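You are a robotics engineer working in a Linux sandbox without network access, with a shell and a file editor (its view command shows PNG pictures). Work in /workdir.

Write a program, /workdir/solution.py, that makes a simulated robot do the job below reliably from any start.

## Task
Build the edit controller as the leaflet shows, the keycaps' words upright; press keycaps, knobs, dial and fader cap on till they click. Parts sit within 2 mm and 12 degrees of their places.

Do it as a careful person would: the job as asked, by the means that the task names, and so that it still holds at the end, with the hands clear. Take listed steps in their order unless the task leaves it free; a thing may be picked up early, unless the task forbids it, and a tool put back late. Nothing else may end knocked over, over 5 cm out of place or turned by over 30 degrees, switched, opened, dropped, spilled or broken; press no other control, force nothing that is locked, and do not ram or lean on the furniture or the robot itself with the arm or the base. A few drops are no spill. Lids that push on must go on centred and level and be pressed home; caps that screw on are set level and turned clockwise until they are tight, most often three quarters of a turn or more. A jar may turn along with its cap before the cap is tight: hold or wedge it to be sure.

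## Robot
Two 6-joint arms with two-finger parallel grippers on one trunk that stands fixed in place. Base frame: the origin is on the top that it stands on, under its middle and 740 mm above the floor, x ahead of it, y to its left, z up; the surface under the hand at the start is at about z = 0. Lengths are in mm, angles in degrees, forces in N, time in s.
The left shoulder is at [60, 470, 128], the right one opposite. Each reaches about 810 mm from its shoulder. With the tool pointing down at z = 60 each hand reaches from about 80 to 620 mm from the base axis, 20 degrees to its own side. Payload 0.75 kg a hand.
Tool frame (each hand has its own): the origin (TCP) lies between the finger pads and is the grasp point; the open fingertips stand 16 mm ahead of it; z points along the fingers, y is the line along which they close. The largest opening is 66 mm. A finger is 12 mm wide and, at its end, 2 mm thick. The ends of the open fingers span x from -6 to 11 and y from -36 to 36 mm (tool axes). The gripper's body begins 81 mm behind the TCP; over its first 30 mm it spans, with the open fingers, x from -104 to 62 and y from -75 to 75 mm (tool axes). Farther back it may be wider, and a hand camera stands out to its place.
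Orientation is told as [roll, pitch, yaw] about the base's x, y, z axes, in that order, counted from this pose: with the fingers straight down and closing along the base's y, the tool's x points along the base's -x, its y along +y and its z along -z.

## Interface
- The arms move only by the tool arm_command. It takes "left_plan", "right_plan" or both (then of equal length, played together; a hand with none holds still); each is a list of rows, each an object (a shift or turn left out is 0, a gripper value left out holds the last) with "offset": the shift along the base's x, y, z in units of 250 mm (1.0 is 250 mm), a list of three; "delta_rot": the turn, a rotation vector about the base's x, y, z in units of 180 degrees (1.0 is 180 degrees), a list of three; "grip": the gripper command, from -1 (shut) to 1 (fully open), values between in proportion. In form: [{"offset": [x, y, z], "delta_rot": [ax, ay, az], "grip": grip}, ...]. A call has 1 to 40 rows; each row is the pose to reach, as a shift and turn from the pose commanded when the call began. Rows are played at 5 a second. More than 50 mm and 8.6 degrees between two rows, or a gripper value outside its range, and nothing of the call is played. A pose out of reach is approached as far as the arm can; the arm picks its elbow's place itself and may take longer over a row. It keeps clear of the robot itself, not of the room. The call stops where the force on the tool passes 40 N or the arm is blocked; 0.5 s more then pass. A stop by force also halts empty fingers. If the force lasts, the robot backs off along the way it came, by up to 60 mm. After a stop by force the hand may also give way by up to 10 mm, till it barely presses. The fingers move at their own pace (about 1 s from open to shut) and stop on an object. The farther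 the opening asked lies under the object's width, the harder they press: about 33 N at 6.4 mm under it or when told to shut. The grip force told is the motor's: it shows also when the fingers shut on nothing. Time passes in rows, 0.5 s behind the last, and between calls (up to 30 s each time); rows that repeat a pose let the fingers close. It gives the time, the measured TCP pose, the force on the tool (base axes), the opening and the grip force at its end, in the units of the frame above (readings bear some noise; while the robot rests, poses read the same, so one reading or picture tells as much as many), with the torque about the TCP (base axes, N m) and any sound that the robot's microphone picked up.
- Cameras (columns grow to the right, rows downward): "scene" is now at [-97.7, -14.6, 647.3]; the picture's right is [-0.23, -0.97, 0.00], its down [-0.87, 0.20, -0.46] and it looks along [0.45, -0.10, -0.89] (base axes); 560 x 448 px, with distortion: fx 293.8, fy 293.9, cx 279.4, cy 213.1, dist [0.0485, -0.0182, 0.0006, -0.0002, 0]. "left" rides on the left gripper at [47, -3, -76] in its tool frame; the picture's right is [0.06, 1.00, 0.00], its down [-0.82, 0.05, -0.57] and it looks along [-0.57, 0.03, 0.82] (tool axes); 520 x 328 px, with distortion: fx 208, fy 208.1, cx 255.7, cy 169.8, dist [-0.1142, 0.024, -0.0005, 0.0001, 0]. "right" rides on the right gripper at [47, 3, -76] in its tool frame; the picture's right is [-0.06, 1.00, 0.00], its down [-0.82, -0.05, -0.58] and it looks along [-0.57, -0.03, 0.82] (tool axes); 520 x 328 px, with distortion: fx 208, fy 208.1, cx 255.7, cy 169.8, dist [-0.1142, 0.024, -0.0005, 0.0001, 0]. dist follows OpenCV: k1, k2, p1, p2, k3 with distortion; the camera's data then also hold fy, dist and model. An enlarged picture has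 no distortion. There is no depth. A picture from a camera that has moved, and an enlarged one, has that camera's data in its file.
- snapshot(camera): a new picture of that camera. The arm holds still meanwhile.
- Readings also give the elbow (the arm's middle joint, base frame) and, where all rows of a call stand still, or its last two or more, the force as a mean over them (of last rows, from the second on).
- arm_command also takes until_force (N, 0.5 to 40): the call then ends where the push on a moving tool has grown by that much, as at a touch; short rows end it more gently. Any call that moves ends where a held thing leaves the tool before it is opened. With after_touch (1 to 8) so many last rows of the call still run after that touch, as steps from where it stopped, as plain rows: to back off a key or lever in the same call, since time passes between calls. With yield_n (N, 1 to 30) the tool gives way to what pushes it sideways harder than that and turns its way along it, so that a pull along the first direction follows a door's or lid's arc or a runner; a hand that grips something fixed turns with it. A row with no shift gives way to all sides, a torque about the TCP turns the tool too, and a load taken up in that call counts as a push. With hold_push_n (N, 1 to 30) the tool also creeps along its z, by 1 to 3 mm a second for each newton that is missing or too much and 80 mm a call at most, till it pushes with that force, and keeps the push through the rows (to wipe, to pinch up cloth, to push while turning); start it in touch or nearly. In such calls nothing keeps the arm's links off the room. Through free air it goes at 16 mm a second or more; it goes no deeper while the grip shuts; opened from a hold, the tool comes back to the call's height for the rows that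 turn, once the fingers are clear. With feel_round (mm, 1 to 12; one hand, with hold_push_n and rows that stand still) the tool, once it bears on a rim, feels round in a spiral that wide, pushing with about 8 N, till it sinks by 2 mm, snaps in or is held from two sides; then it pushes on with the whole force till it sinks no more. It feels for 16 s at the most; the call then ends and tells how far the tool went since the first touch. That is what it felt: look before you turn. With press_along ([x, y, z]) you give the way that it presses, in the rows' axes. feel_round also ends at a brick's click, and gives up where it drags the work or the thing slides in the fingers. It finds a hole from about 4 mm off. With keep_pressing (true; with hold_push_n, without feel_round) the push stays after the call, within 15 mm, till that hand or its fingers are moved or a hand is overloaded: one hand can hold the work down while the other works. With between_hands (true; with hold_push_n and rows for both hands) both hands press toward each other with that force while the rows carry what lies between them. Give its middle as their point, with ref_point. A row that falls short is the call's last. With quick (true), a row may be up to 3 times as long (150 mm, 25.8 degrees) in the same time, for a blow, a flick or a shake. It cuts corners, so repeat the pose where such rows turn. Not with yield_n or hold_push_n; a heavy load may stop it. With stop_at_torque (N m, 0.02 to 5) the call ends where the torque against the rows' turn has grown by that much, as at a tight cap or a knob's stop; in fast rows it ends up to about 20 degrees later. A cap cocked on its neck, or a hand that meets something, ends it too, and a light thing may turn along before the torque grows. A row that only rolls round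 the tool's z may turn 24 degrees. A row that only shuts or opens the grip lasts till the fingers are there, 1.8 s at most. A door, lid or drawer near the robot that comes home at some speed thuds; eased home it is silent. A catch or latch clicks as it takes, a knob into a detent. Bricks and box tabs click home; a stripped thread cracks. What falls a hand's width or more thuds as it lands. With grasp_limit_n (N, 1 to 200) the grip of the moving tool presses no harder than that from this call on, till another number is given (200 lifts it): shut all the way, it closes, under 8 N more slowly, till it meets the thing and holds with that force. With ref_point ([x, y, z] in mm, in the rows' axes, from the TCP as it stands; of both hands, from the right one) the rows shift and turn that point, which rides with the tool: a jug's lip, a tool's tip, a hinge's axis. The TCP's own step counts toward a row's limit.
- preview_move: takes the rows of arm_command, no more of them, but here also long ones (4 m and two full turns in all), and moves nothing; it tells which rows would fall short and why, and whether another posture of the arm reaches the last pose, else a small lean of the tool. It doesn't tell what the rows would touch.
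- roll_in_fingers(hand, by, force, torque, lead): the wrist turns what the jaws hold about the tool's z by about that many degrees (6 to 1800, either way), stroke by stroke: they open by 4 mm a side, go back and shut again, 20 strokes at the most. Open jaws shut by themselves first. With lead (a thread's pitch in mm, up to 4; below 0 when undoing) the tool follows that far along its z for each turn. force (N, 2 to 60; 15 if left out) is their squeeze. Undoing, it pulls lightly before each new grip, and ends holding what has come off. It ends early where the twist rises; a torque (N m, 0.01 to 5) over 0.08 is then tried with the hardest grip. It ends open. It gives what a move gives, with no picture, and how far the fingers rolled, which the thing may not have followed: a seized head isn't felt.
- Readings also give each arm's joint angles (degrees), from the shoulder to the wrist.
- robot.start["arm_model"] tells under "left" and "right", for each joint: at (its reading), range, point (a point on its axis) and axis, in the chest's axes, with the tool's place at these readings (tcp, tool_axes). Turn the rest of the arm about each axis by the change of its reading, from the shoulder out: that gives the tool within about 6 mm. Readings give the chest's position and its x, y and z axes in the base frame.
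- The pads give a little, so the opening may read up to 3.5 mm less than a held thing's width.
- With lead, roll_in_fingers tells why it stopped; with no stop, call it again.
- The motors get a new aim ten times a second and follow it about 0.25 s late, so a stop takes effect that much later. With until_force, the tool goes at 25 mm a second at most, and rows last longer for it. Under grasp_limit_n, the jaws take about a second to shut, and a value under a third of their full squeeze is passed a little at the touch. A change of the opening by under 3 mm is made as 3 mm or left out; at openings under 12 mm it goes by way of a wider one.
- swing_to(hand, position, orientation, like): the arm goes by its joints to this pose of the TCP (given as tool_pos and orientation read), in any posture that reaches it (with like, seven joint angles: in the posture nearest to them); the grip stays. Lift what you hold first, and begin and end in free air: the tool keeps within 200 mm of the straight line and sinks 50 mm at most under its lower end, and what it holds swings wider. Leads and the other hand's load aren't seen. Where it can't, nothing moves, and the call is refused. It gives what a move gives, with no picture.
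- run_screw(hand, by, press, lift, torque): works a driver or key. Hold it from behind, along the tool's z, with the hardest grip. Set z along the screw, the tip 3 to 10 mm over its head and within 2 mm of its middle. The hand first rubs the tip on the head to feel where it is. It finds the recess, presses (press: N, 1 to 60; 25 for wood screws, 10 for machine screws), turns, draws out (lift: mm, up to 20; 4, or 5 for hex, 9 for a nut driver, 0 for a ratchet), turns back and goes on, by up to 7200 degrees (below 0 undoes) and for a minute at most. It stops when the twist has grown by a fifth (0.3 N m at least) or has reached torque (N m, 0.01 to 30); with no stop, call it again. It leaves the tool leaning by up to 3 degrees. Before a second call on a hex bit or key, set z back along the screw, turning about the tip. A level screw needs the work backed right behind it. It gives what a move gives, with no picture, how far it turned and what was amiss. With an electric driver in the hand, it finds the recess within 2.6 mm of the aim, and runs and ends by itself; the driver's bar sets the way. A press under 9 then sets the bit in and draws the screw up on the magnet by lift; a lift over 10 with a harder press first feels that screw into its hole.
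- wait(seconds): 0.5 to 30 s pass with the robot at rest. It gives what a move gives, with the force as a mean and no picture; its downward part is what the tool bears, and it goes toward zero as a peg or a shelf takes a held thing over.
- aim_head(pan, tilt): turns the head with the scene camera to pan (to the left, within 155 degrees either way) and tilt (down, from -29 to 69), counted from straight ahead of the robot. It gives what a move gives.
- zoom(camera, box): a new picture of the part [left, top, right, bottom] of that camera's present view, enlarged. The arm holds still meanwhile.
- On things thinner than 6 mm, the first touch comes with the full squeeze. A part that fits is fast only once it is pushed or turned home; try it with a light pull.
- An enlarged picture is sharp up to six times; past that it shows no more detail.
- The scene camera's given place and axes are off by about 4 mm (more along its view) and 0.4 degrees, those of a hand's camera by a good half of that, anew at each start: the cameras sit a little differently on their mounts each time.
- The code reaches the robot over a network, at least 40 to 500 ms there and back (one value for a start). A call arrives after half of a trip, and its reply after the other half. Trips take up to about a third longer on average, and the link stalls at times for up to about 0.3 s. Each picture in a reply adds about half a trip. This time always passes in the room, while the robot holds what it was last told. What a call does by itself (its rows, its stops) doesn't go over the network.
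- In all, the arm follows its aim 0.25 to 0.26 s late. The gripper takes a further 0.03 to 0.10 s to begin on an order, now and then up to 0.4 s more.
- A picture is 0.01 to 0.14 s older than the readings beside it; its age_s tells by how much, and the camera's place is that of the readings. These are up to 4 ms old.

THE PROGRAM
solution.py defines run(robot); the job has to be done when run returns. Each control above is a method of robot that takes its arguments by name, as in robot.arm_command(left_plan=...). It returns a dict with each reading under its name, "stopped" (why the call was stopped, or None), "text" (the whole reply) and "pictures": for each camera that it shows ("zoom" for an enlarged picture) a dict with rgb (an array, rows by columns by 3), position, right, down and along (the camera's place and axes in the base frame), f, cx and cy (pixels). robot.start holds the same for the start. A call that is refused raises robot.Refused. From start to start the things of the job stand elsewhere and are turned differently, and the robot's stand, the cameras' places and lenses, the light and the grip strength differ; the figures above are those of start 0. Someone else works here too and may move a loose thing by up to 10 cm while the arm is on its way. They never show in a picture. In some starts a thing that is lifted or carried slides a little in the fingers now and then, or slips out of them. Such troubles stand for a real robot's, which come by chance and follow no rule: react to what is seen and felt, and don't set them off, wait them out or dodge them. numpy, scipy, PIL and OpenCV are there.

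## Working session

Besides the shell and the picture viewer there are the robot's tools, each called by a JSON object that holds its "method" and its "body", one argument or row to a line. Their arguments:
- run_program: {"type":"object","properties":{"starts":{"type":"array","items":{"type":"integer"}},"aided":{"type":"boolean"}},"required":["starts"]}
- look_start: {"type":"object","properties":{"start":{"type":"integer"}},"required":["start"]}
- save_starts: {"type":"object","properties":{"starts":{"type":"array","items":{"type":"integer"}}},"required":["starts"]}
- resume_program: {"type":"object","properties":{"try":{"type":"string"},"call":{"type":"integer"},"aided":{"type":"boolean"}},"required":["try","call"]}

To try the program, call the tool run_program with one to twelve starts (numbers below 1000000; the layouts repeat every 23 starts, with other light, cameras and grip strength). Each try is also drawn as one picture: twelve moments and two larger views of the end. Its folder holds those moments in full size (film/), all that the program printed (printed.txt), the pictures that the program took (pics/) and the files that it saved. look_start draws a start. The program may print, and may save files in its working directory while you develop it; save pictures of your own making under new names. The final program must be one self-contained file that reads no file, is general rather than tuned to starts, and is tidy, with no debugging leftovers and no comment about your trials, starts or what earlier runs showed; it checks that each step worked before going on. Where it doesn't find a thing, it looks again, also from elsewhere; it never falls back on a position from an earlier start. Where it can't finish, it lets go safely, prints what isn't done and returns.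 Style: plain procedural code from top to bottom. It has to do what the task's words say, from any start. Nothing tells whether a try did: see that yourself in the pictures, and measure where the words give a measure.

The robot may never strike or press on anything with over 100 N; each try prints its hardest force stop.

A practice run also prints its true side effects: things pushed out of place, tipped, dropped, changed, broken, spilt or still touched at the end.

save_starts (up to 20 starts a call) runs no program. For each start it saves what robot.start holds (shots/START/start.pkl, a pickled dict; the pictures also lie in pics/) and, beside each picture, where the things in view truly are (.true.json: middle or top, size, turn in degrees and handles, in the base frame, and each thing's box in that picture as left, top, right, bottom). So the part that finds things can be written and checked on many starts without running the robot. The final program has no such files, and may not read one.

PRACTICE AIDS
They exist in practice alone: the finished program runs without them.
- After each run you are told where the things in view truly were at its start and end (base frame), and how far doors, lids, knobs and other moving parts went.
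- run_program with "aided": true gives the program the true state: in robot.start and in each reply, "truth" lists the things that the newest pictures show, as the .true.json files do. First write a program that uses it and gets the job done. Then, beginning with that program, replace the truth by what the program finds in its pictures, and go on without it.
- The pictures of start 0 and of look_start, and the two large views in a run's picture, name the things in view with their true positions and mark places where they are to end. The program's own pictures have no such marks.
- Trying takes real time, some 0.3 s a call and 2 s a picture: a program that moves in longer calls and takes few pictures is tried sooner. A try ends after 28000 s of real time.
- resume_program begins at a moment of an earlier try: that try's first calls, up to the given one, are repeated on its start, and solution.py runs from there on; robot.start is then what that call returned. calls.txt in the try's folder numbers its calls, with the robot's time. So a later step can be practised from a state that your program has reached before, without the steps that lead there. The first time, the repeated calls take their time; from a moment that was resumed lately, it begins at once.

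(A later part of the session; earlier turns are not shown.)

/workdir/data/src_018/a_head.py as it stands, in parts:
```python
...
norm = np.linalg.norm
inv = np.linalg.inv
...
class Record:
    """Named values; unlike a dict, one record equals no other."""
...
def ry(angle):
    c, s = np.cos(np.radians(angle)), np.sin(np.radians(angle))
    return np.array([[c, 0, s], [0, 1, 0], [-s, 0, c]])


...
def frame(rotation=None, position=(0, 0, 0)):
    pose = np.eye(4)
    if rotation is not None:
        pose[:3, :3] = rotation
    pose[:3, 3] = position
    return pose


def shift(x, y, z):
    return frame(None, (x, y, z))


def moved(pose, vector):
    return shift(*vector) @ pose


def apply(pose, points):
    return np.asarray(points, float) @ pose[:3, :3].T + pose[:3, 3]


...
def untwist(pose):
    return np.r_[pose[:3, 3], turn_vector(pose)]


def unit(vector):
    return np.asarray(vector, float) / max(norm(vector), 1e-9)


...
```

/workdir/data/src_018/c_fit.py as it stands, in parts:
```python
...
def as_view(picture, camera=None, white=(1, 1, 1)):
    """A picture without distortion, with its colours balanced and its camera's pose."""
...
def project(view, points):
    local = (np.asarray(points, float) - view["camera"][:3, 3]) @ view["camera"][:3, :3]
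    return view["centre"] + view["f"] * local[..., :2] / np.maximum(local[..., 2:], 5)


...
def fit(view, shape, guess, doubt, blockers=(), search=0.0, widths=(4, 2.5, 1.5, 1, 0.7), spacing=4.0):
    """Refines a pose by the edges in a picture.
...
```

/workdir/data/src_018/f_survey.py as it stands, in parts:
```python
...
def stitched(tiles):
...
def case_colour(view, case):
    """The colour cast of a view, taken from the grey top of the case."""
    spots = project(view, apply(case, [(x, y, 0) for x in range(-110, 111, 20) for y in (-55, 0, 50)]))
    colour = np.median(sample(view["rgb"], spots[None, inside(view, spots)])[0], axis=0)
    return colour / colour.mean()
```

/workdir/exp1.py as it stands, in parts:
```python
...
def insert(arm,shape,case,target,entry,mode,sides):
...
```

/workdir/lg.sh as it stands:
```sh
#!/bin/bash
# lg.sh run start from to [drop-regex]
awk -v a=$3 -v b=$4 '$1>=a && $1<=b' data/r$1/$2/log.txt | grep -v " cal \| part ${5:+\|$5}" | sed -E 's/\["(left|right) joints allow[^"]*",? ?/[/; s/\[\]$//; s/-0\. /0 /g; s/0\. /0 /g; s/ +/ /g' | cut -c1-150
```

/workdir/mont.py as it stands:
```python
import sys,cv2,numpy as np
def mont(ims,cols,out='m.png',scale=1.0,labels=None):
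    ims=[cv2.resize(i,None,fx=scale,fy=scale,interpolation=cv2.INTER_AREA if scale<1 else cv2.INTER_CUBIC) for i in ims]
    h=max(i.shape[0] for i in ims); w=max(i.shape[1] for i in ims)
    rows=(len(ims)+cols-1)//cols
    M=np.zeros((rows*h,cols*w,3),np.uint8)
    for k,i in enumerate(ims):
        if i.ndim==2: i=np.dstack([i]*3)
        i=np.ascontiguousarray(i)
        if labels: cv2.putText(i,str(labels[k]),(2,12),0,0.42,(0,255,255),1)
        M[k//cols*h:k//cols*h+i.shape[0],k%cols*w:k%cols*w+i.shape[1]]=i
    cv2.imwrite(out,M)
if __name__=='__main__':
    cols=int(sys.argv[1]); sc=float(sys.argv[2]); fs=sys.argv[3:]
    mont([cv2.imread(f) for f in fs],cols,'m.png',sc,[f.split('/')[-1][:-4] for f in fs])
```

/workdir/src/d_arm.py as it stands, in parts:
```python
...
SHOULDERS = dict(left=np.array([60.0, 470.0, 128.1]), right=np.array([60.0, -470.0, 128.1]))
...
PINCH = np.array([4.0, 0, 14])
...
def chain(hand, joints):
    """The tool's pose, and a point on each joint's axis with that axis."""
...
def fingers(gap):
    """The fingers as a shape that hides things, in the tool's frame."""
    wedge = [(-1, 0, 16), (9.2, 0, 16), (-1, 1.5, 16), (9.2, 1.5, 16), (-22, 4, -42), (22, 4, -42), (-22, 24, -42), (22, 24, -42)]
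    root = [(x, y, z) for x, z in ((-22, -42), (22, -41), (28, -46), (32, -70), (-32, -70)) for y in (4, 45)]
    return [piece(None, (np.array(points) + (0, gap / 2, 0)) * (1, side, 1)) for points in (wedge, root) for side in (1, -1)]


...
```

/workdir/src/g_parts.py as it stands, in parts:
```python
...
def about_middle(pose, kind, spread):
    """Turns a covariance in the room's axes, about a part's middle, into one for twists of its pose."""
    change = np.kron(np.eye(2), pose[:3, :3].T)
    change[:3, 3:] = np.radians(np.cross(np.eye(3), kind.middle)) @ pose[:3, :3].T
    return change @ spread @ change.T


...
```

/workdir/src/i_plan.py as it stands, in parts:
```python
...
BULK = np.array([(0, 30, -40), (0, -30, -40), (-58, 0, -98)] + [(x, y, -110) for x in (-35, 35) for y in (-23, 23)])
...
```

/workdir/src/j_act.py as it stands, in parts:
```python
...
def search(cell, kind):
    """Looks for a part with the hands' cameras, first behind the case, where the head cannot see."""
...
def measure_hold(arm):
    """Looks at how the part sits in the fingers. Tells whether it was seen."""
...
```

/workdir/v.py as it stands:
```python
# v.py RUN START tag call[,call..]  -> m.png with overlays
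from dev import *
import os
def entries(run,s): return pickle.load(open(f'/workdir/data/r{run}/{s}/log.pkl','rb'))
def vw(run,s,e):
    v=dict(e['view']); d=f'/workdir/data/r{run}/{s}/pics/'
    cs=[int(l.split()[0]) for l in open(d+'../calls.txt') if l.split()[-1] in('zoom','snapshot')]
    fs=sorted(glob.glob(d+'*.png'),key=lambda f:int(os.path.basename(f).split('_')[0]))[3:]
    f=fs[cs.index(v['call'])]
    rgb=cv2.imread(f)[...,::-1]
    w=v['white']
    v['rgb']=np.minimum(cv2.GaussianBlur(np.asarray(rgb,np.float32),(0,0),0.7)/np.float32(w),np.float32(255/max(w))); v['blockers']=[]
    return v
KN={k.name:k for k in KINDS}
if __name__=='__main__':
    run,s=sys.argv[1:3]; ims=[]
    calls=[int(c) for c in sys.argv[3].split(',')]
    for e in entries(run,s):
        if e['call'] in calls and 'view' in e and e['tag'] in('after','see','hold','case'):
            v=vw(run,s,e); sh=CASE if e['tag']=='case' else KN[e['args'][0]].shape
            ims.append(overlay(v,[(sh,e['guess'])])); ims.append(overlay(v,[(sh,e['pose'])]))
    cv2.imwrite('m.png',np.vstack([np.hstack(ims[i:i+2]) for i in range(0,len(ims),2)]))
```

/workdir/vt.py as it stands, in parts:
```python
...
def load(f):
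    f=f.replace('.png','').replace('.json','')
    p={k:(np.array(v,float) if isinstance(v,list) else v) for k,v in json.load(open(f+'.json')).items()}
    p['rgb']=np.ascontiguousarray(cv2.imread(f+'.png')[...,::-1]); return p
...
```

View /workdir/m.png

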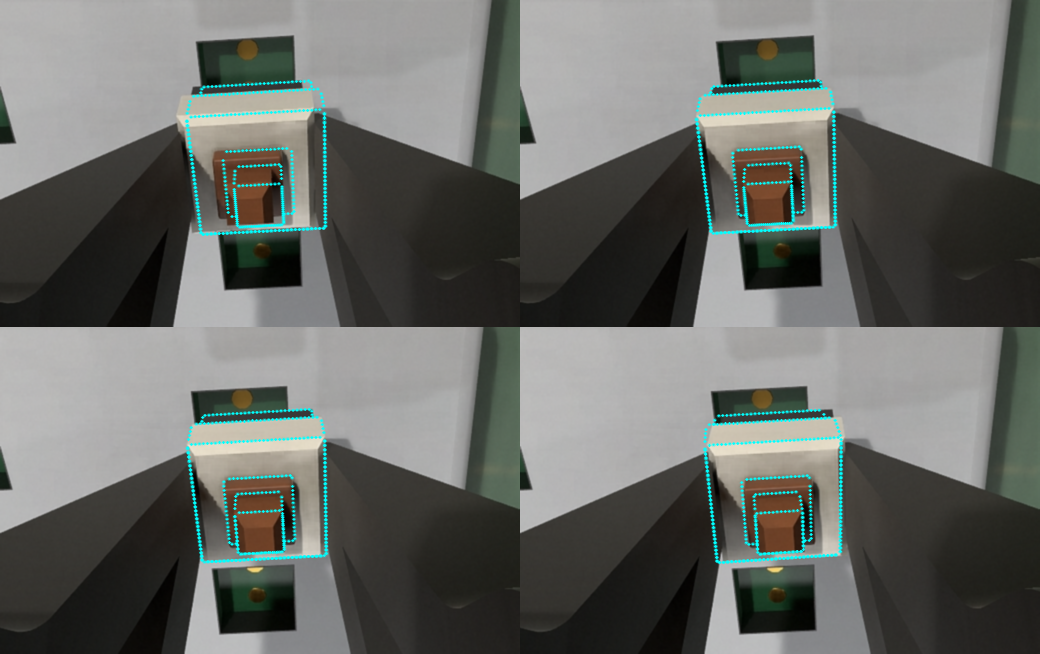

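```bash
cd /workdir && f() { ./lg.sh 20 $1 $2 $3 " case \| SOUND\|CREEP\| see \| still \|faces\|hold.*\[-\?0[. ]" | sed -E 's/^[0-9]+ [0-9]+s //; s/set on/so/' | cut -c1-95; }; echo 37; f 37 500 745 | head -60; echo 9; f 9 180 290 | head -30
```

```text
37
press 26 [1.1 -0.7 -2.8] [-0.1 3.6 25.3] ['heard: snap']
MOVE knob left 0.03 [321.3 111.3 37.5] -0.00 36.50 [310 25. 15.]
locate 1 0.68 [0 -1.5 -0.1 0.1 0 2. ]
closed in [-0.2 0.8 -0.2] [0.9 -1.5 1.4]
shut 19.70 20.50
set down [1.1 0.8 0.6] [0.2 -0.5 1.8]
locate 1 0.66 [0.3 0.3 -0.1 0.1 0.1 0.6]
MOVE knob right 0.47 [306.9 27.8 37.3] 0.00 36.50 None
locate 1 0.58 [-0.3 0.4 0.5 -0.3 -0.6 -0.6]
closed in [-1.3 0 -1. ] [0.9 0.2 1.1]
shut 19.70 20.50
hold knob 0.60 [-1.4 -0.6 -2. 0.3 1.3 0 ]
so knob 0 [-1.6 -1.2 9.6] [-1.7 -0.6 9.2 0 1.2 -0.1] [-0.2 2.8 7.1]
so knob 1 [0.7 -0.1 8. ] [0.7 -0.2 8.2 -0.1 1. 0.1] [0 0.7 3.5]
so knob 2 [0.4 0.1 7.2] [0.4 -0.1 7.1 0 1. 0.1] [1.8 4.6 2.1]
so knob 3 [0.5 0.1 7.3] [0.8 0.1 7.6 -0.2 0.9 -0.1] [1.1 1.4 1.1]
so knob 4 [-1.4 0.8 9.7] [-1.5 0.8 9.5 0 1.1 0.1] [-0.7 0.8 7.2]
so knob 5 [0.6 0 8. ] [0.7 0 8.4 0.2 1.2 0 ] [2.9 3.6 2.9]
so knob 6 [0.6 0.5 7.6] [0.5 0.3 7.8 0 1. 0 ] [0.7 2.2 1.4]
so knob 7 [-0.6 -1.2 9.9] [-0.5 -1.3 9.9 0.1 1. 0.1] [-0.5 0.8 7.2]
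so knob 8 [2.1 1.2 9.5] [1.7 1.8 9.3 0.3 0.9 -0.1] [0 1.1 7.4]
so knob 9 [-2.2 0.4 9.9] [-2.1 0.2 9.8 0 1.1 -0.1] [-0.2 2.2 7.9]
so knob 10 [0.6 -1.7 9.7] [0.5 -1.8 9.8 0.1 1. 0 ] [-1. 1. 7.]
so knob 11 [0.5 0.6 7.8] [0.6 0.5 7.9 -0.1 1.2 -0.1] [-0.1 2.8 2.2]
so knob 12 [-2.5 -0.6 10 ] [-2.3 -0.6 10 0 1.2 0 ] [0 1. 7.]
so knob 13 [2.2 0.1 9.6] [2.3 0.1 9.7 0.1 1.1 0.2] [-0.9 0.1 6.6]
TROUBLE True
survey 0.94 [176.6 -57.1 37.2 7.6 -7.4 -92. ] [291.7 -48. 15. 0 0 0.3]
so knob 0 [-1.2 -0.8 10 ] [-1.6 -0.7 10.1 0 1.2 0 ] [-1.4 1.3 7.2]
so knob 1 [0.5 0.1 6.8] [0.5 0 7.1 -0.1 1. 0 ] [1.8 2.6 1.9]
after knob 0.66 [0.1 -0.1 2.1 0.2 -0.3 0.2]
press 10 [-0.4 -1.5 0 ] [0 0.5 6.2] 
press 14 [0 -0.8 -0.8] [0.4 1.9 9.1] 
press 18 [0.2 -0.5 -1.1] [0.9 5. 12.9] 
press 22 [0.3 -0.5 -1.3] [-0.6 3.6 18.4] 
press 26 [0.1 -0.4 -2.2] [0.3 6.5 21.3] ['heard: snap']
MOVE shuttle ring right 2.21 [335.6 -232.2 38. ] 0.00 24.80 None
closed in [-0.6 0.9 -0.3] [1.6 -1.1 1.9]
shut 8.50 8.80
hold shuttle ring 0.55 [-1.4 -0.6 -1.8 0.2 -1.2 0.5]
so shuttle ring 0 [-1. 1.8 5.1] [-1. 1.7 5. 1.2 -0.3 -0.1] [-3. 0.2 6.2]
so shuttle ring 1 [0.3 -0.6 3.4] [0 -0.7 3.2 1. -0.3 0.1] [0.6 3. 2.4]
so shuttle ring 2 [-0.4 -0.5 2.5] [-0.4 -0.5 2.4 1.1 -0.2 0 ] [-0.2 2.7 2.5]
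after shuttle ring 0.83 [-0.6 -0.2 -0.6 0.4 -0.1 -0.6]
MOVE jog dial right 0.10 [349.4 -336.4 41.9] 0.00 52.00 None
closed in [-0.5 0.3 0 ] [1.2 0.7 1.1]
shut 34.70 36.00
so jog dial 0 [0.3 1.9 10 ] [0.4 1.8 10.2 0.7 -0.9 -0.1] [-2.2 1. 12. ]
so jog dial 1 [-0.2 -0.4 8.5] [-0.3 -0.3 8.3 0.7 -0.8 0 ] [-0.3 3.4 2.6]
so jog dial 2 [-0.2 -0.3 8.4] [-0.6 -0.3 8.6 0.9 -0.8 0 ] [0.1 4.2 2.7]
so jog dial 3 [0 0.1 7.3] [-0.2 0.1 7.4 0.8 -0.6 0 ] [0.4 2.4 0.1]
so jog dial 4 [-1.3 0.4 10 ] [-0.8 0.3 9.9 0.7 -0.8 0 ] [-0.8 1.3 9.4]
so jog dial 5 [1.6 -0.9 10 ] [1.6 -0.7 10.2 0.8 -0.7 0.1] [-1.3 1.6 12.8]
so jog dial 6 [-0.3 1.4 10 ] [-0.5 1.7 10 0.6 -0.7 0 ] [-1.6 0.3 10.4]
so jog dial 7 [-0.3 -0.5 8.7] [-0.1 -0.5 8.5 0.8 -0.8 0 ] [-1.4 2.2 5.1]
so jog dial 8 [-0.1 0.1 6.1] [-0.1 0 6.2 0.5 -0.6 0 ] [0 2.9 0.6]
after jog dial 0.91 [0.4 0.7 1.1 -0.1 0.3 0.5]
press 10 [0.4 -2.2 -0.1] [-0.7 2.5 6.1] 
press 14 [0.8 -2.2 -0.2] [-0.6 2.4 11.2] 
press 18 [1.3 -2.2 -0.1] [-1.3 3.6 16.5] 
9
locate 2 0.78 [-0.3 1. 0.6 -0.3 -0.1 0.1]
MOVE switch right 1.02 [111.7 12.1 30.1] 0.00 34.00 None
closed in [-0.5 0.9 0.4] [0.2 -0.1 1.1]
shut 16.80 18.00
hold switch 0.67 [2.4 0.4 -2. 0.3 -0.2 0.1]
so switch 0 [-1.6 2.2 8.5] [-1.7 2.1 8.3 0.8 0.5 -0.3] [-0.1 1.9 10 ]
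so switch 1 [0.1 -0.4 6.3] [0 -0.5 6.1 0.8 0.5 -0.2] [2.1 3.7 1. ]
so switch 2 [0.2 -0.2 5.2] [0.2 -0.1 5.5 0.7 0.5 -0.4] [1.3 2.2 0.5]
so switch 3 [0.2 -0.4 6. ] [0.6 -0.5 6.1 0.7 0.5 -0.1] [0.2 1.7 1.6]
so switch 4 [-0.2 -0.4 5.5] [-0.1 -0.5 5.4 0.5 0.4 -0.1] [1.8 3.1 1.9]
so switch 5 [0.2 -0.4 6.2] [0.5 -0.4 5.9 0.7 0.6 -0.1] [0.8 2.6 1.9]
so switch 6 [-0.5 2.9 8.5] [-0.5 3. 8.2 0.9 0.5 -0.2] [0.2 0.9 12.4]
so switch 7 [0.1 -0.8 7.1] [0.2 -0.7 7.4 0.9 0.6 -0.2] [1.8 1.5 1.5]
so switch 8 [0.3 -0.5 6.9] [0.5 -0.5 7. 0.8 0.5 -0.1] [0.9 0.9 2.1]
so switch 9 [-0.1 -0.4 5.4] [0.1 -0.4 5.5 0.5 0.4 -0.2] [0.8 1.6 1.6]
so switch 10 [0.2 -0.4 5.8] [0.1 -0.4 6.1 1. 0.5 -0.1] [1. 3.4 1.4]
so switch 11 [0.7 2.7 8.6] [0.9 2.8 8.7 0.9 0.7 -0.4] [1.3 0.7 11.6]
so switch 12 [-0.3 -0.2 5.9] [-0.5 -0.2 5.7 0.9 0.4 -0.2] [0.9 3.6 1.8]
so switch 13 [0.3 -0.4 6.9] [0.4 -0.7 7.1 1.2 0.6 -0.1] [0.5 0.9 3.1]
TROUBLE True
survey 0.93 [226.7 -55.5 43.5 0.3 0 46.3] [289.4 -42.7 15. 0 0 0.3]
so switch 0 [-1.6 1.8 8.7] [-1.5 1.7 8.6 1.1 0.6 -0.4] [-0.3 -0.1 10.2]
```

```bash
cd /workdir && f() { awk -v a=$2 -v b=$3 '$1>=a && $1<=b' data/r20/$1/log.txt | grep -v " cal \|SOUND\|CREEP\| still \|faces\|hold.*\[-\?0[. ]\| press \|closed in\|shut \|$4" | sed -E 's/^([0-9]+) [0-9]+s /\1 /; s/set on/so/; s/-0\. /0 /g; s/0\. /0 /g; s/ +/ /g' | cut -c1-105; }; echo 2; f 2 60 68 zzz | grep -v keycap; f 2 166 325 "part [a-zA-Z ]*\(keycap\|knob\|ring\|dial\|cap\)\| case 0.[78]"; echo 7; f 7 280 312 "part "; echo 37; f 37 190 202 zzz
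```

```text
2
65 survey 0.94 [269.4 -43.4 43. 0 -0.1 -90.2] [284.3 -43.7 15. 0 0 -0.2]
65 part fader cap 0.95 [313.1 271.9 23. ] 0.07 True
65 part knob 0.90 [330.6 141.6 23.5] 0.07 True
65 part jog dial 0.89 [336.4 -334.8 24.9] 0.10 True
65 part switch 0.88 [261.9 248. 28.1] 0.19 True
65 part knob 0.87 [330.8 201.7 23.5] 0.09 True
65 part switch 0.86 [223.3 126.9 28.1] 0.07 True
65 part shuttle ring 0.85 [345.2 -244.7 20.6] 0.75 True
65 part switch 0.85 [295.9 214.8 28.1] 0.22 True
65 part switch 0.80 [268.7 141.6 28. ] 0.18 True
65 part switch 0.77 [282.8 179.8 28.1] 0.33 True
65 MOVE switch left 0.85 [269.7 137.7 42. ] -0.00 34.00 None
67 see switch 0.83 [-1.1 1. 1.8 0.2 0.1 0.4]
168 after switch 0.84 [-0.2 0.2 0.7 0.2 0.4 -0.1]
168 LOOK AT SEAT switch 0.00
173 after switch 0.28 [-0.3 0.1 -11.1 -2. -2.9 0.2]
174 search switch [340 -80 10.]
175 part switch 0.59 [245.6 12.8 65.2] 134.44 True
175 inspect switch right 0.01
177 see switch 0.46 [-2.2 9.2 -7.2 0.5 13.8 -16.5]
177 locate 1 0.46 [7.9 7. -5.4 -1. -9.5 -15.4]
177 inspect switch left 3.73
180 see switch 0.31 [-7.1 7.2 3.1 -7.5 3.9 -4.6]
180 locate 2 0.66 [-19.6 16.2 7.3 -44.7 56. -106. ]
180 MOVE switch left 5.06 [246.4 27.3 76.6] 22.31 34.00 [256.5 171.3 24. ]
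182 see switch 0.58 [13. -5.8 -4.9 0.8 -5.4 -10.2]
182 locate 2 0.56 [9. -12.8 11. -29.4 -28.4 -19.3]
182 MOVE switch left 5.51 [242.9 24.6 85.3] 14.25 34.00 [252.3 172.8 24. ]
184 see switch 0.72 [-12.7 3.6 9.5 1.6 4. 9.5]
184 MOVE switch left 5.85 [245.9 27.2 75.2] 13.64 34.00 [252.3 172.8 24. ]
186 see switch 0.60 [3.1 -5.6 0.8 -2.6 0.5 -7.6]
186 locate 2 0.52 [19.9 -7.4 -6.1 -36.8 -29.6 74.4]
191 MISSED 
206 survey 0.93 [269.4 -43.3 42.8 0 -0.1 -90.2] [284.3 -43.7 15. 0 0 -0.2]
206 LOOK AT SEAT switch 0.00
209 after switch 0.28 [-0.2 0 -10.9 -2.2 -3. 0.2]
210 search switch [340 -80 10.]
211 part switch 0.59 [246.2 9.2 68.2] 136.49 True
211 inspect switch right 0.01
213 see switch 0.63 [0.3 8.8 4.5 -3.5 1.2 -13.4]
213 locate 2 0.56 [-0.2 8.7 2.7 -2. 1.5 -14.1]
213 MOVE switch left 5.24 [234.3 16.3 75.1] -18.40 34.00 [262.2 155.6 24. ]
216 see switch 0.22 [1.2 3. 2. 4.6 -11.3 -4.9]
216 locate 2 0.46 [-25.3 7.4 21.9 -64.1 73.3 -87.9]
216 MISSED 
231 survey 0.93 [269.4 -43.3 42.9 0 -0.1 -90.2] [284.3 -43.7 15. 0 0 -0.2]
231 LOOK AT SEAT switch 0.00
234 after switch 0.28 [-0.2 0.1 -10.9 -2.3 -3. 0.3]
235 search switch [340 -80 10.]
236 part switch 0.61 [293.4 -28.9 68.4] 0.04 True
236 inspect switch right 0.00
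238 see switch 0.67 [3.9 11.2 -15. -0.2 0 -14.7]
238 locate 2 0.53 [-6.9 1.2 19.7 -85.8 111.2 3.1]
238 MOVE switch right 0.89 [294.4 -13. 67.5] 0.00 34.00 None
240 see switch 0.84 [0.8 1.4 -4. -0.3 0 -0.1]
248 hold switch 0.66 [-2.7 -0.4 1.3 0.1 -1.2 -0.5]
252 so switch 0 [-0.4 -0.3 2.1] [-0.3 -0.6 2.2 0.3 0 -0.1] [0.9 1.6 2. ]
258 after switch 0.82 [-0.3 -0.6 0.9 -0.3 0.4 -0.3]
258 MOVE IN keycap right 0.14 [272. -304.4 36.1] -0.00 40.00 [130 -5. 0.]
260 see IN keycap 0.68 [-0.8 1.7 1.1 0.2 0 0.4]
260 locate 1 0.75 [-1.1 1.7 0.4 0.1 0 90.7]
266 set down [0.5 0.6 0.8] [1.1 1.6 1.3]
270 see IN keycap 0.85 [-0.3 0.9 -2.7 0 0 -1.2]
270 MOVE IN keycap left 1.46 [130.3 -9. 18.3] -0.00 40.00 None
274 see IN keycap 0.92 [0 -0.6 4.1 0 0 0.4]
283 so IN keycap 0 [-0.4 -0.3 1.7] [-0.6 0 1.7 0.3 -0.2 -0.4] [-0.3 -1. 2.2]
289 after IN keycap 0.91 [-0.5 -0.2 1.7 0.6 -0.3 -0.4]
296 MOVE MARK keycap right 0.30 [186.7 -211.9 36. ] 0.00 40.00 None
299 see MARK keycap 0.99 [0.1 1.2 1.5 0 0 0.1]
305 hold MARK keycap 0.98 [-1.3 -0.4 -0.5 0.2 -0.1 -0.2]
306 case 0.53 [0.1 1.2 2. -0.9 -1. 1. ]
306 TROUBLE True
321 survey 0.93 [269.4 -43.4 42.9 0 -0.1 -90.2] [284.3 -43.7 15. 0 0 -0.2]
321 part switch 0.55 [162.3 93.1 9. ] 89.93 True
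321 PUT ASIDE MARK keycap 18
324 set down [-0.9 2.2 2.1] [0 -0.4 0.3]
7
284 MOVE MARK keycap right 4.87 [159.4 -192.2 36. ] 0.00 40.00 None
288 see MARK keycap 0.99 [-1.3 0.8 2.2 -0.1 0 0 ]
292 TROUBLE True
307 survey 0.94 [216.6 -0.3 43. -0.1 0 -89.3] [233. -2.6 15. 0 0 0.1]
310 case 0.80 [-0.8 -0.2 1.2 0.2 -0.1 0 ]
312 case 0.77 [0.2 -0.2 0.2 0 0 -0.1]
312 so MARK keycap 0 [0.6 -0.5 1. ] [0.9 -0.6 1.2 0.1 0.3 -0.1] [0.7 3.1 6.5]
37
191 see switch 0.76 [0.9 -0.8 0.3 0 -0.5 1. ]
191 MOVE switch left 1.06 [118.9 138.6 27.3] 0.00 34.00 None
194 see switch 0.87 [-0.9 -2. 0.7 0.1 0.5 -0.7]
201 case 0.79 [-0.2 -0.3 -0.1 0.1 -0.1 -0.2]
201 UNFIT inf 100.00
201 TROUBLE True
```

```bash
cd /workdir && ./lg.sh 20 37 194 203 CREEP; grep -m1 "s STOP left None" data/r20/15/log.txt | cut -c1-420; cat >> v.py <<'E'
def head(run,s,e):
    d=f'/workdir/data/r{run}/{s}/pics/'
    cs=[int(l.split()[0]) for l in open(d+'../calls.txt') if l.split()[-1] in('zoom','snapshot')]
    kinds=[l.split()[-1] for l in open(d+'../calls.txt') if l.split()[-1] in('zoom','snapshot')]
    fs=sorted(glob.glob(d+'*.png'),key=lambda f:int(os.path.basename(f).split('_')[0]))[3:]
    j=cs.index(e['call']); i=j
    while kinds[i]!='snapshot': i-=1
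    tiles=[]
    for f in fs[i+1:j+1]:
        p=json.load(open(f[:-3]+'json')); p['rgb']=cv2.imread(f)[...,::-1]; tiles.append(p)
    pic=stitched(tiles); v=as_view(pic,e['view']['camera']); return as_view(pic,e['view']['camera'],case_colour(v,e['pose']))
E
python3 - <<'E'
import sys; sys.path.insert(0,'/workdir')
from v import *
q=np.array([-91.9,-20.8,160.4,71,22.9,80.9]); T=chain('left',q)[0]
print(norm(apply(T,BULK)-SHOULDERS['left']*(1,1,.2),axis=1), apply(T,(0,0,-200))-SHOULDERS['left'])
e=[e for e in entries(20,2) if e['tag']=='survey'][1]; v=head(20,2,e)
c=project(v,(162,93,9)).astype(int); im=np.clip(v['rgb'],0,255).astype(np.uint8)[...,::-1]
cv2.imwrite('/workdir/m.png',np.hstack([cv2.resize(im[c[1]-50:c[1]+50,c[0]-50:c[0]+50],None,fx=4,fy=4,interpolation=cv2.INTER_CUBIC),cv2.resize(im,(int(im.shape[1]*400/im.shape[0]),400),interpolation=cv2.INTER_AREA)]))
import re,collections
D=collections.defaultdict(list)
for f in glob.glob('/workdir/data/r18/*/log.txt')+glob.glob('/workdir/data/r20/*/log.txt'):
    L=open(f).read().split('\n')
    for i,l in enumerate(L):
        m=re.search(r's see ([a-zA-Z ]+) ([0-9.]+) ',l)
        if m:
            sc=float(m.group(2)); m2=re.search(r'locate \d+ ([0-9.]+)',L[i+1]); sc=max(sc,float(m2.group(1))) if m2 else sc
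            D[m.group(1).split()[-1]].append(sc)
for k,a in D.items(): a=np.sort(a); print(k,len(a),a[:22],np.median(a))
E
```

```text
194 255s see switch 0.87 [-0.9 -2. 0.7 0.1 0.5 -0.7]
196 258s closed in [-1. 0.5 -0.3] [-0.2 -0.4 1.8]
197 259s shut 16.70 18.00
200 263s hold switch 0.50 [0.5 -2.1 -15. 2.4 -32. 0.8]
201 263s case 0.79 [-0.2 -0.3 -0.1 0.1 -0.1 -0.2]
201 263s UNFIT inf 100.00
201 263s TROUBLE True
188 295s STOP left None [120.7 204.6 60.6] ["left hand out of reach, approached as far as the arm can: row 14 (row 14: the arm would meet the robot's body; short by 8.0 mm and 5.0 degrees)", "left joints allow a turn about the tool's z of: [0.0, -260.0]"]
[248.77 227.66 168.99 177.72 198.23 244.17 259.48] [  -4.87 -143.34   73.37]
switch 281 [0.03 0.05 0.21 0.23 0.24 0.32 0.33 0.37 0.38 0.38 0.4  0.46 0.46 0.48 0.54 0.57 0.58 0.58 0.6  0.63 0.63 0.64] 0.82
keycap 179 [0.08 0.62 0.71 0.71 0.72 0.72 0.72 0.72 0.74 0.74 0.74 0.74 0.75 0.75 0.75 0.75 0.77 0.77 0.77 0.78 0.78 0.78] 0.97
cap 31 [0.79 0.81 0.82 0.83 0.83 0.83 0.84 0.84 0.84 0.85 0.85 0.86 0.87 0.87 0.88 0.88 0.88 0.9  0.91 0.91 0.92 0.92] 0.88
knob 69 [0.59 0.64 0.64 0.66 0.66 0.67 0.67 0.67 0.67 0.68 0.68 0.68 0.68 0.68 0.68 0.68 0.68 0.69 0.69 0.69 0.69 0.69] 0.7
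ring 18 [0.72 0.72 0.72 0.72 0.72 0.73 0.73 0.73 0.73 0.73 0.74 0.74 0.74 0.75 0.75 0.76 0.79 0.9 ] 0.73
dial 16 [0.77 0.79 0.8  0.81 0.82 0.83 0.83 0.83 0.83 0.84 0.84 0.84 0.84 0.85 0.85 0.86] 0.83
```

View /workdir/m.png

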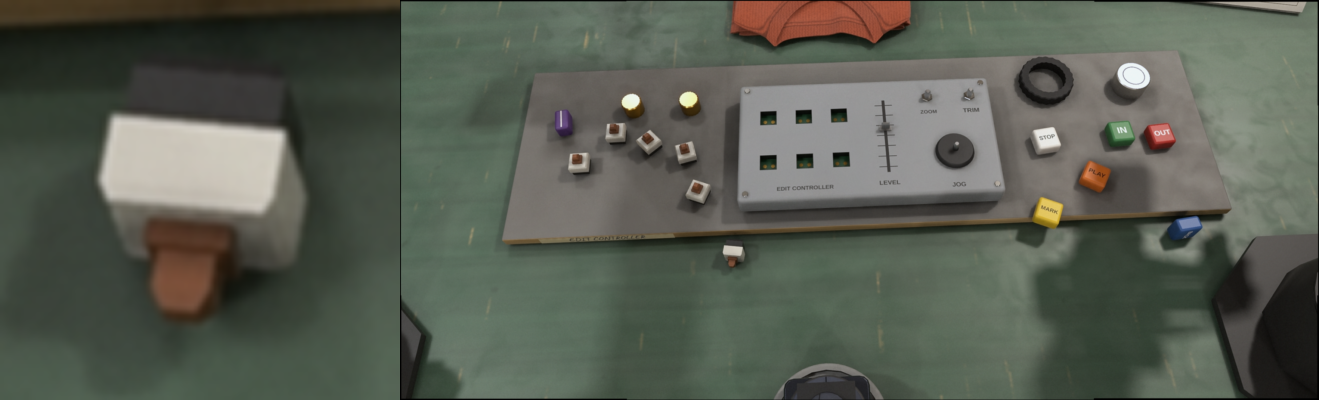

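```bash
cd /workdir && python3 v.py 20 37 200; ./lg.sh 20 37 202 232 "CREEP\|still" | head -12; cat > t_hold.py <<'E'
from v import *
import dev
# replays measure_hold on logged pictures, each from the logged guess
def replay(run,s,e):
    v=vw(run,s,e); k=KN[e['args'][0]]
    arm=Record(held=Record(kind=k),hold=e['guess'],gap=e['gap'])
    dev.look=lambda *a:dict(v); dev.tool_pose=lambda a:np.eye(4)
    got=[]; dev.note=lambda t,*a,**kw:got.append((a,kw)) if t=='hold' else 0
    measure_hold(arm); return got[0][0][1],got[0][1]['pose']
import dev
G=measure_hold.__globals__
if __name__=='__main__':
  import collections; St=collections.defaultdict(list)
  for run,ss in((20,(3,37,9,5,18,20,15,7)),(18,(4,10,19))):
    for s in ss:
      out=[]; last=None
      for e in entries(run,s):
        if e['tag']=='hold':
            first=np.abs(np.abs(e['guess'][1,:3]).max()-1)<1e-4 or not KN[e['args'][0]].sides and last!=e['args'][0]
            if not first and e['call']%3: continue
            if not first: e=dict(e,guess=prev)
            sc,p=replay(run,s,e); k=KN[e['args'][0]]; prev=p; last=e['args'][0]
            ax=p[1,:3]; skew=np.degrees(np.arccos(np.abs(ax).max())) if k.sides else np.degrees(np.arcsin(abs(p[1,2])))
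            St[k.name.split()[-1]].append((sc,skew))
            if skew>1.5 or sc<.55: out.append(f"{e['call']}{k.name[:3]} {sc:.2f}/{skew:.1f}")
      print(run,s,*out[:9],len(out),flush=True)
  for k,a in St.items(): a=np.array(a); print(k,len(a),np.percentile(a[:,0],[0,10,50]),np.percentile(a[:,1],[50,90,100]))
E
timeout 560 python3 t_hold.py
```

```text
216 270s survey 0.94 [179. -55.5 37.5 7.9 -7.6 -92.2] [291.7 -48. 15. 0 0 0.3]
216 270s PUT ASIDE switch 30
218 284s set down [0.5 -2.8 14.8] [0.3 0.5 27.3]
222 288s see switch 0.29 [-3.2 2. 0.8 0 0 -0.5]
222 288s locate 2 0.78 [-16.2 2.1 0.7 -0.1 0 90 ]
222 288s MOVE switch left 1.03 [111.2 153.7 27.7] -0.00 34.00 None
224 294s see switch 0.87 [-0.3 1.6 0.2 0.5 0 -0.3]
226 297s closed in [-0.3 -0.2 -0.5] [0.2 -0.7 2.2]
227 299s shut 16.70 18.00
230 302s hold switch 0.58 [-0.2 -0.3 -0.5 0 -0.3 0.1]
231 302s case 0.82 [0.3 -0.5 0.5 0.1 0.1 0 ]
20 3 111swi 0.66/4.4 117swi 0.69/5.3 138swi 0.69/5.5 153swi 0.70/5.7 174swi 0.70/5.6 204swi 0.69/5.6 219swi 0.68/5.8 255swi 0.61/4.5 270swi 0.67/5.4 15
20 37 112swi 0.55/1.2 137swi 0.53/0.3 200swi 0.50/2.5 618kno 0.55/0.6 650shu 0.55/0.2 5
20 9 712shu 0.54/0.3 1
20 5 393STO 0.78/1.8 620shu 0.54/0.9 2
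20 18 573shu 0.54/0.9 1
20 20 590shu 0.51/0.7 1
20 15 540kno 0.54/0.2 1
20 7 268IN  0.53/0.2 1
18 4 533shu 0.52/0.6 1
18 10 0
18 19 645shu 0.53/0.3 1
switch 150 [0.5  0.62 0.69] [0.33 2.7  5.78]
keycap 110 [0.53 0.78 0.9 ] [0.2  0.4  1.75]
cap 19 [0.83 0.83 0.88] [0.12 0.37 0.44]
knob 25 [0.54 0.57 0.62] [0.24 0.64 0.7 ]
ring 12 [0.51 0.52 0.55] [0.47 0.92 1.25]
dial 17 [0.71 0.72 0.81] [0.09 0.42 0.77]
```

View /workdir/m.png

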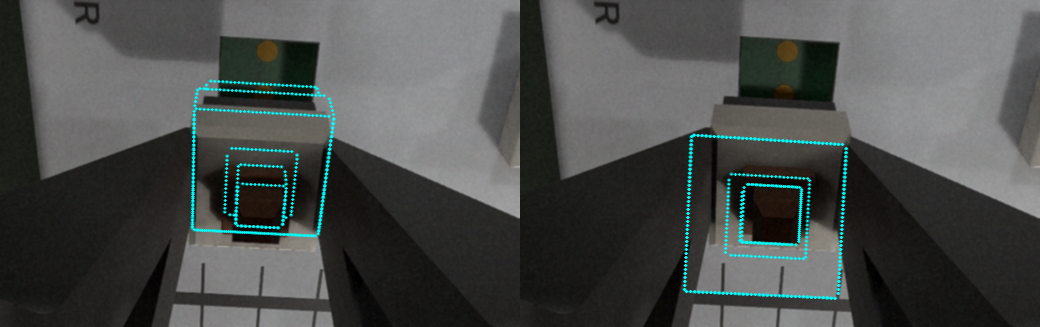

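```bash
cd /workdir && grep -n -A8 "def case_colour" src/f_survey.py; cat > t_h2.py <<'E'
from v import *
def hyp(run,s,call,gain,guess=None):
    e=[e for e in entries(run,s) if e['tag']=='hold' and e['call']==call][0]
    v=vw(run,s,e); k=KN[e['args'][0]]; hold=e['guess']; bl=[(fingers(e['gap']),np.eye(4))]
    v['rgb']=np.minimum(v['rgb']*gain,255).astype(np.float32)
    sight=apply(hold,k.middle)-v['camera'][:3,3]; scale=v['f']/norm(sight); R=[]
    for reach,depths,tilts in ((0,(0,),(0,)),(4,(-3,0,3),(-5,0,5)),(9,(-7,0,7),(-30,-20,-10,0,10,20,30))):
        r=[]
        for d,t in itertools.product(depths,tilts):
            g=moved(shift(*PINCH)@frame(ry(t))@shift(*-PINCH)@hold,d*unit(sight))
            sp=about_middle(g,k,np.diag(np.square([2,1,2,0.05,3,0.05])))
            p,sc,_=fit(v,k.shape,g,sp,bl,reach,np.array([.7,.45,.3,.2,.2])*scale,.9*scale)
            r.append((sc,untwist(shift(*-PINCH)@p@inv(hold)@shift(*PINCH))))
        b=max(r,key=lambda x:x[0]); print('  ',reach,round(b[0],2),b[1].round(1))
    print('  p90',np.percentile(v['rgb'].mean(-1),90))
for a in ((20,37,200),(20,37,137),(20,3,111),(20,3,255),(20,7,268)):
    for g in (1,1.8): print(a,g); hyp(*a,g)
E
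python3 t_h2.py
```

```text
90:def case_colour(view, case):
91-    """The colour cast of a view, taken from the grey top of the case."""
92-    spots = project(view, apply(case, [(x, y, 0) for x in range(-110, 111, 20) for y in (-55, 0, 50)]))
93-    colour = np.median(sample(view["rgb"], spots[None, inside(view, spots)])[0], axis=0)
94-    return colour / colour.mean()
95-
96-
(20, 37, 200) 1
   0 0.37 [-0.5 -0.3  1.8 -0.  -5.1  0. ]
   4 0.47 [-1.6 -0.3 -1.7 -0.  -0.4  0. ]
   9 0.53 [  0.4  -2.  -14.9   0.  -32.    0. ]
  p90 139.66325
(20, 37, 200) 1.8
   0 0.4 [-0.4 -0.2  1.4 -0.  -5.4  0. ]
   4 0.56 [-1.7 -0.3 -1.2 -0.  -0.   0. ]
   9 0.59 [-6.2 -0.4  9.9  0.  15.9 -0. ]
  p90 251.36972
(20, 37, 137) 1
   0 0.54 [-0.6 -0.4 -1.1 -0.   0.1  0. ]
   4 0.55 [-0.6 -0.4 -1.2 -0.   0.   0. ]
   9 0.54 [-0.6 -0.4 -1.2 -0.   0.2  0. ]
  p90 138.09279
(20, 37, 137) 1.8
   0 0.64 [-0.7 -0.4 -1.  -0.  -0.2  0. ]
   4 0.64 [-0.7 -0.4 -1.1 -0.  -0.1  0. ]
   9 0.64 [-0.7 -0.4 -1.1 -0.  -0.1  0. ]
  p90 248.56387
(20, 3, 111) 1
   0 0.74 [-0.  -0.   0.1 -0.   0.2  0. ]
   4 0.74 [-0.  -0.   0.1 -0.   0.2  0. ]
   9 0.74 [-0.1 -0.   0.1 -0.   0.2  0. ]
  p90 182.64238
(20, 3, 111) 1.8
   0 0.42 [ 1.6  0.  -3.9  0.  -3.  -0. ]
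   4 0.59 [ 0.1 -0.  -0.2 -0.   0.   0. ]
   9 0.59 [ 0.  -0.  -0.1 -0.   0.1  0. ]
  p90 255.0
(20, 3, 255) 1
   0 0.74 [ 0.5 -1.3  0.3  0.  -0.2 -0. ]
   4 0.66 [ 0.5 -2.3  0.2 -0.  -0.3 -0. ]
   9 0.73 [ 0.5 -1.3  0.3  0.  -0.3 -0. ]
  p90 177.82129
(20, 3, 255) 1.8
   0 0.52 [ 1.3 -1.3 -2.   0.  -2.2 -0. ]
   4 0.52 [ 1.4 -1.3 -2.1  0.  -2.3 -0. ]
   9 0.52 [ 1.4 -1.3 -2.1  0.  -2.3 -0. ]
  p90 255.0
(20, 7, 268) 1
   0 0.52 [-0.4  0.5 -0.9  0.  -1.  -0. ]
   4 0.55 [-0.5  0.5 -0.6  0.  -4.5 -0. ]
   9 0.54 [-0.4  0.5 -0.6  0.  -6.4 -0. ]
  p90 140.76314
(20, 7, 268) 1.8
   0 0.84 [-0.4  0.5 -0.9  0.  -1.1 -0. ]
   4 0.86 [-0.4  0.5 -0.6  0.  -4.4 -0. ]
   9 0.85 [-0.4  0.5 -0.7  0.  -2.5 -0. ]
  p90 251.30196
```

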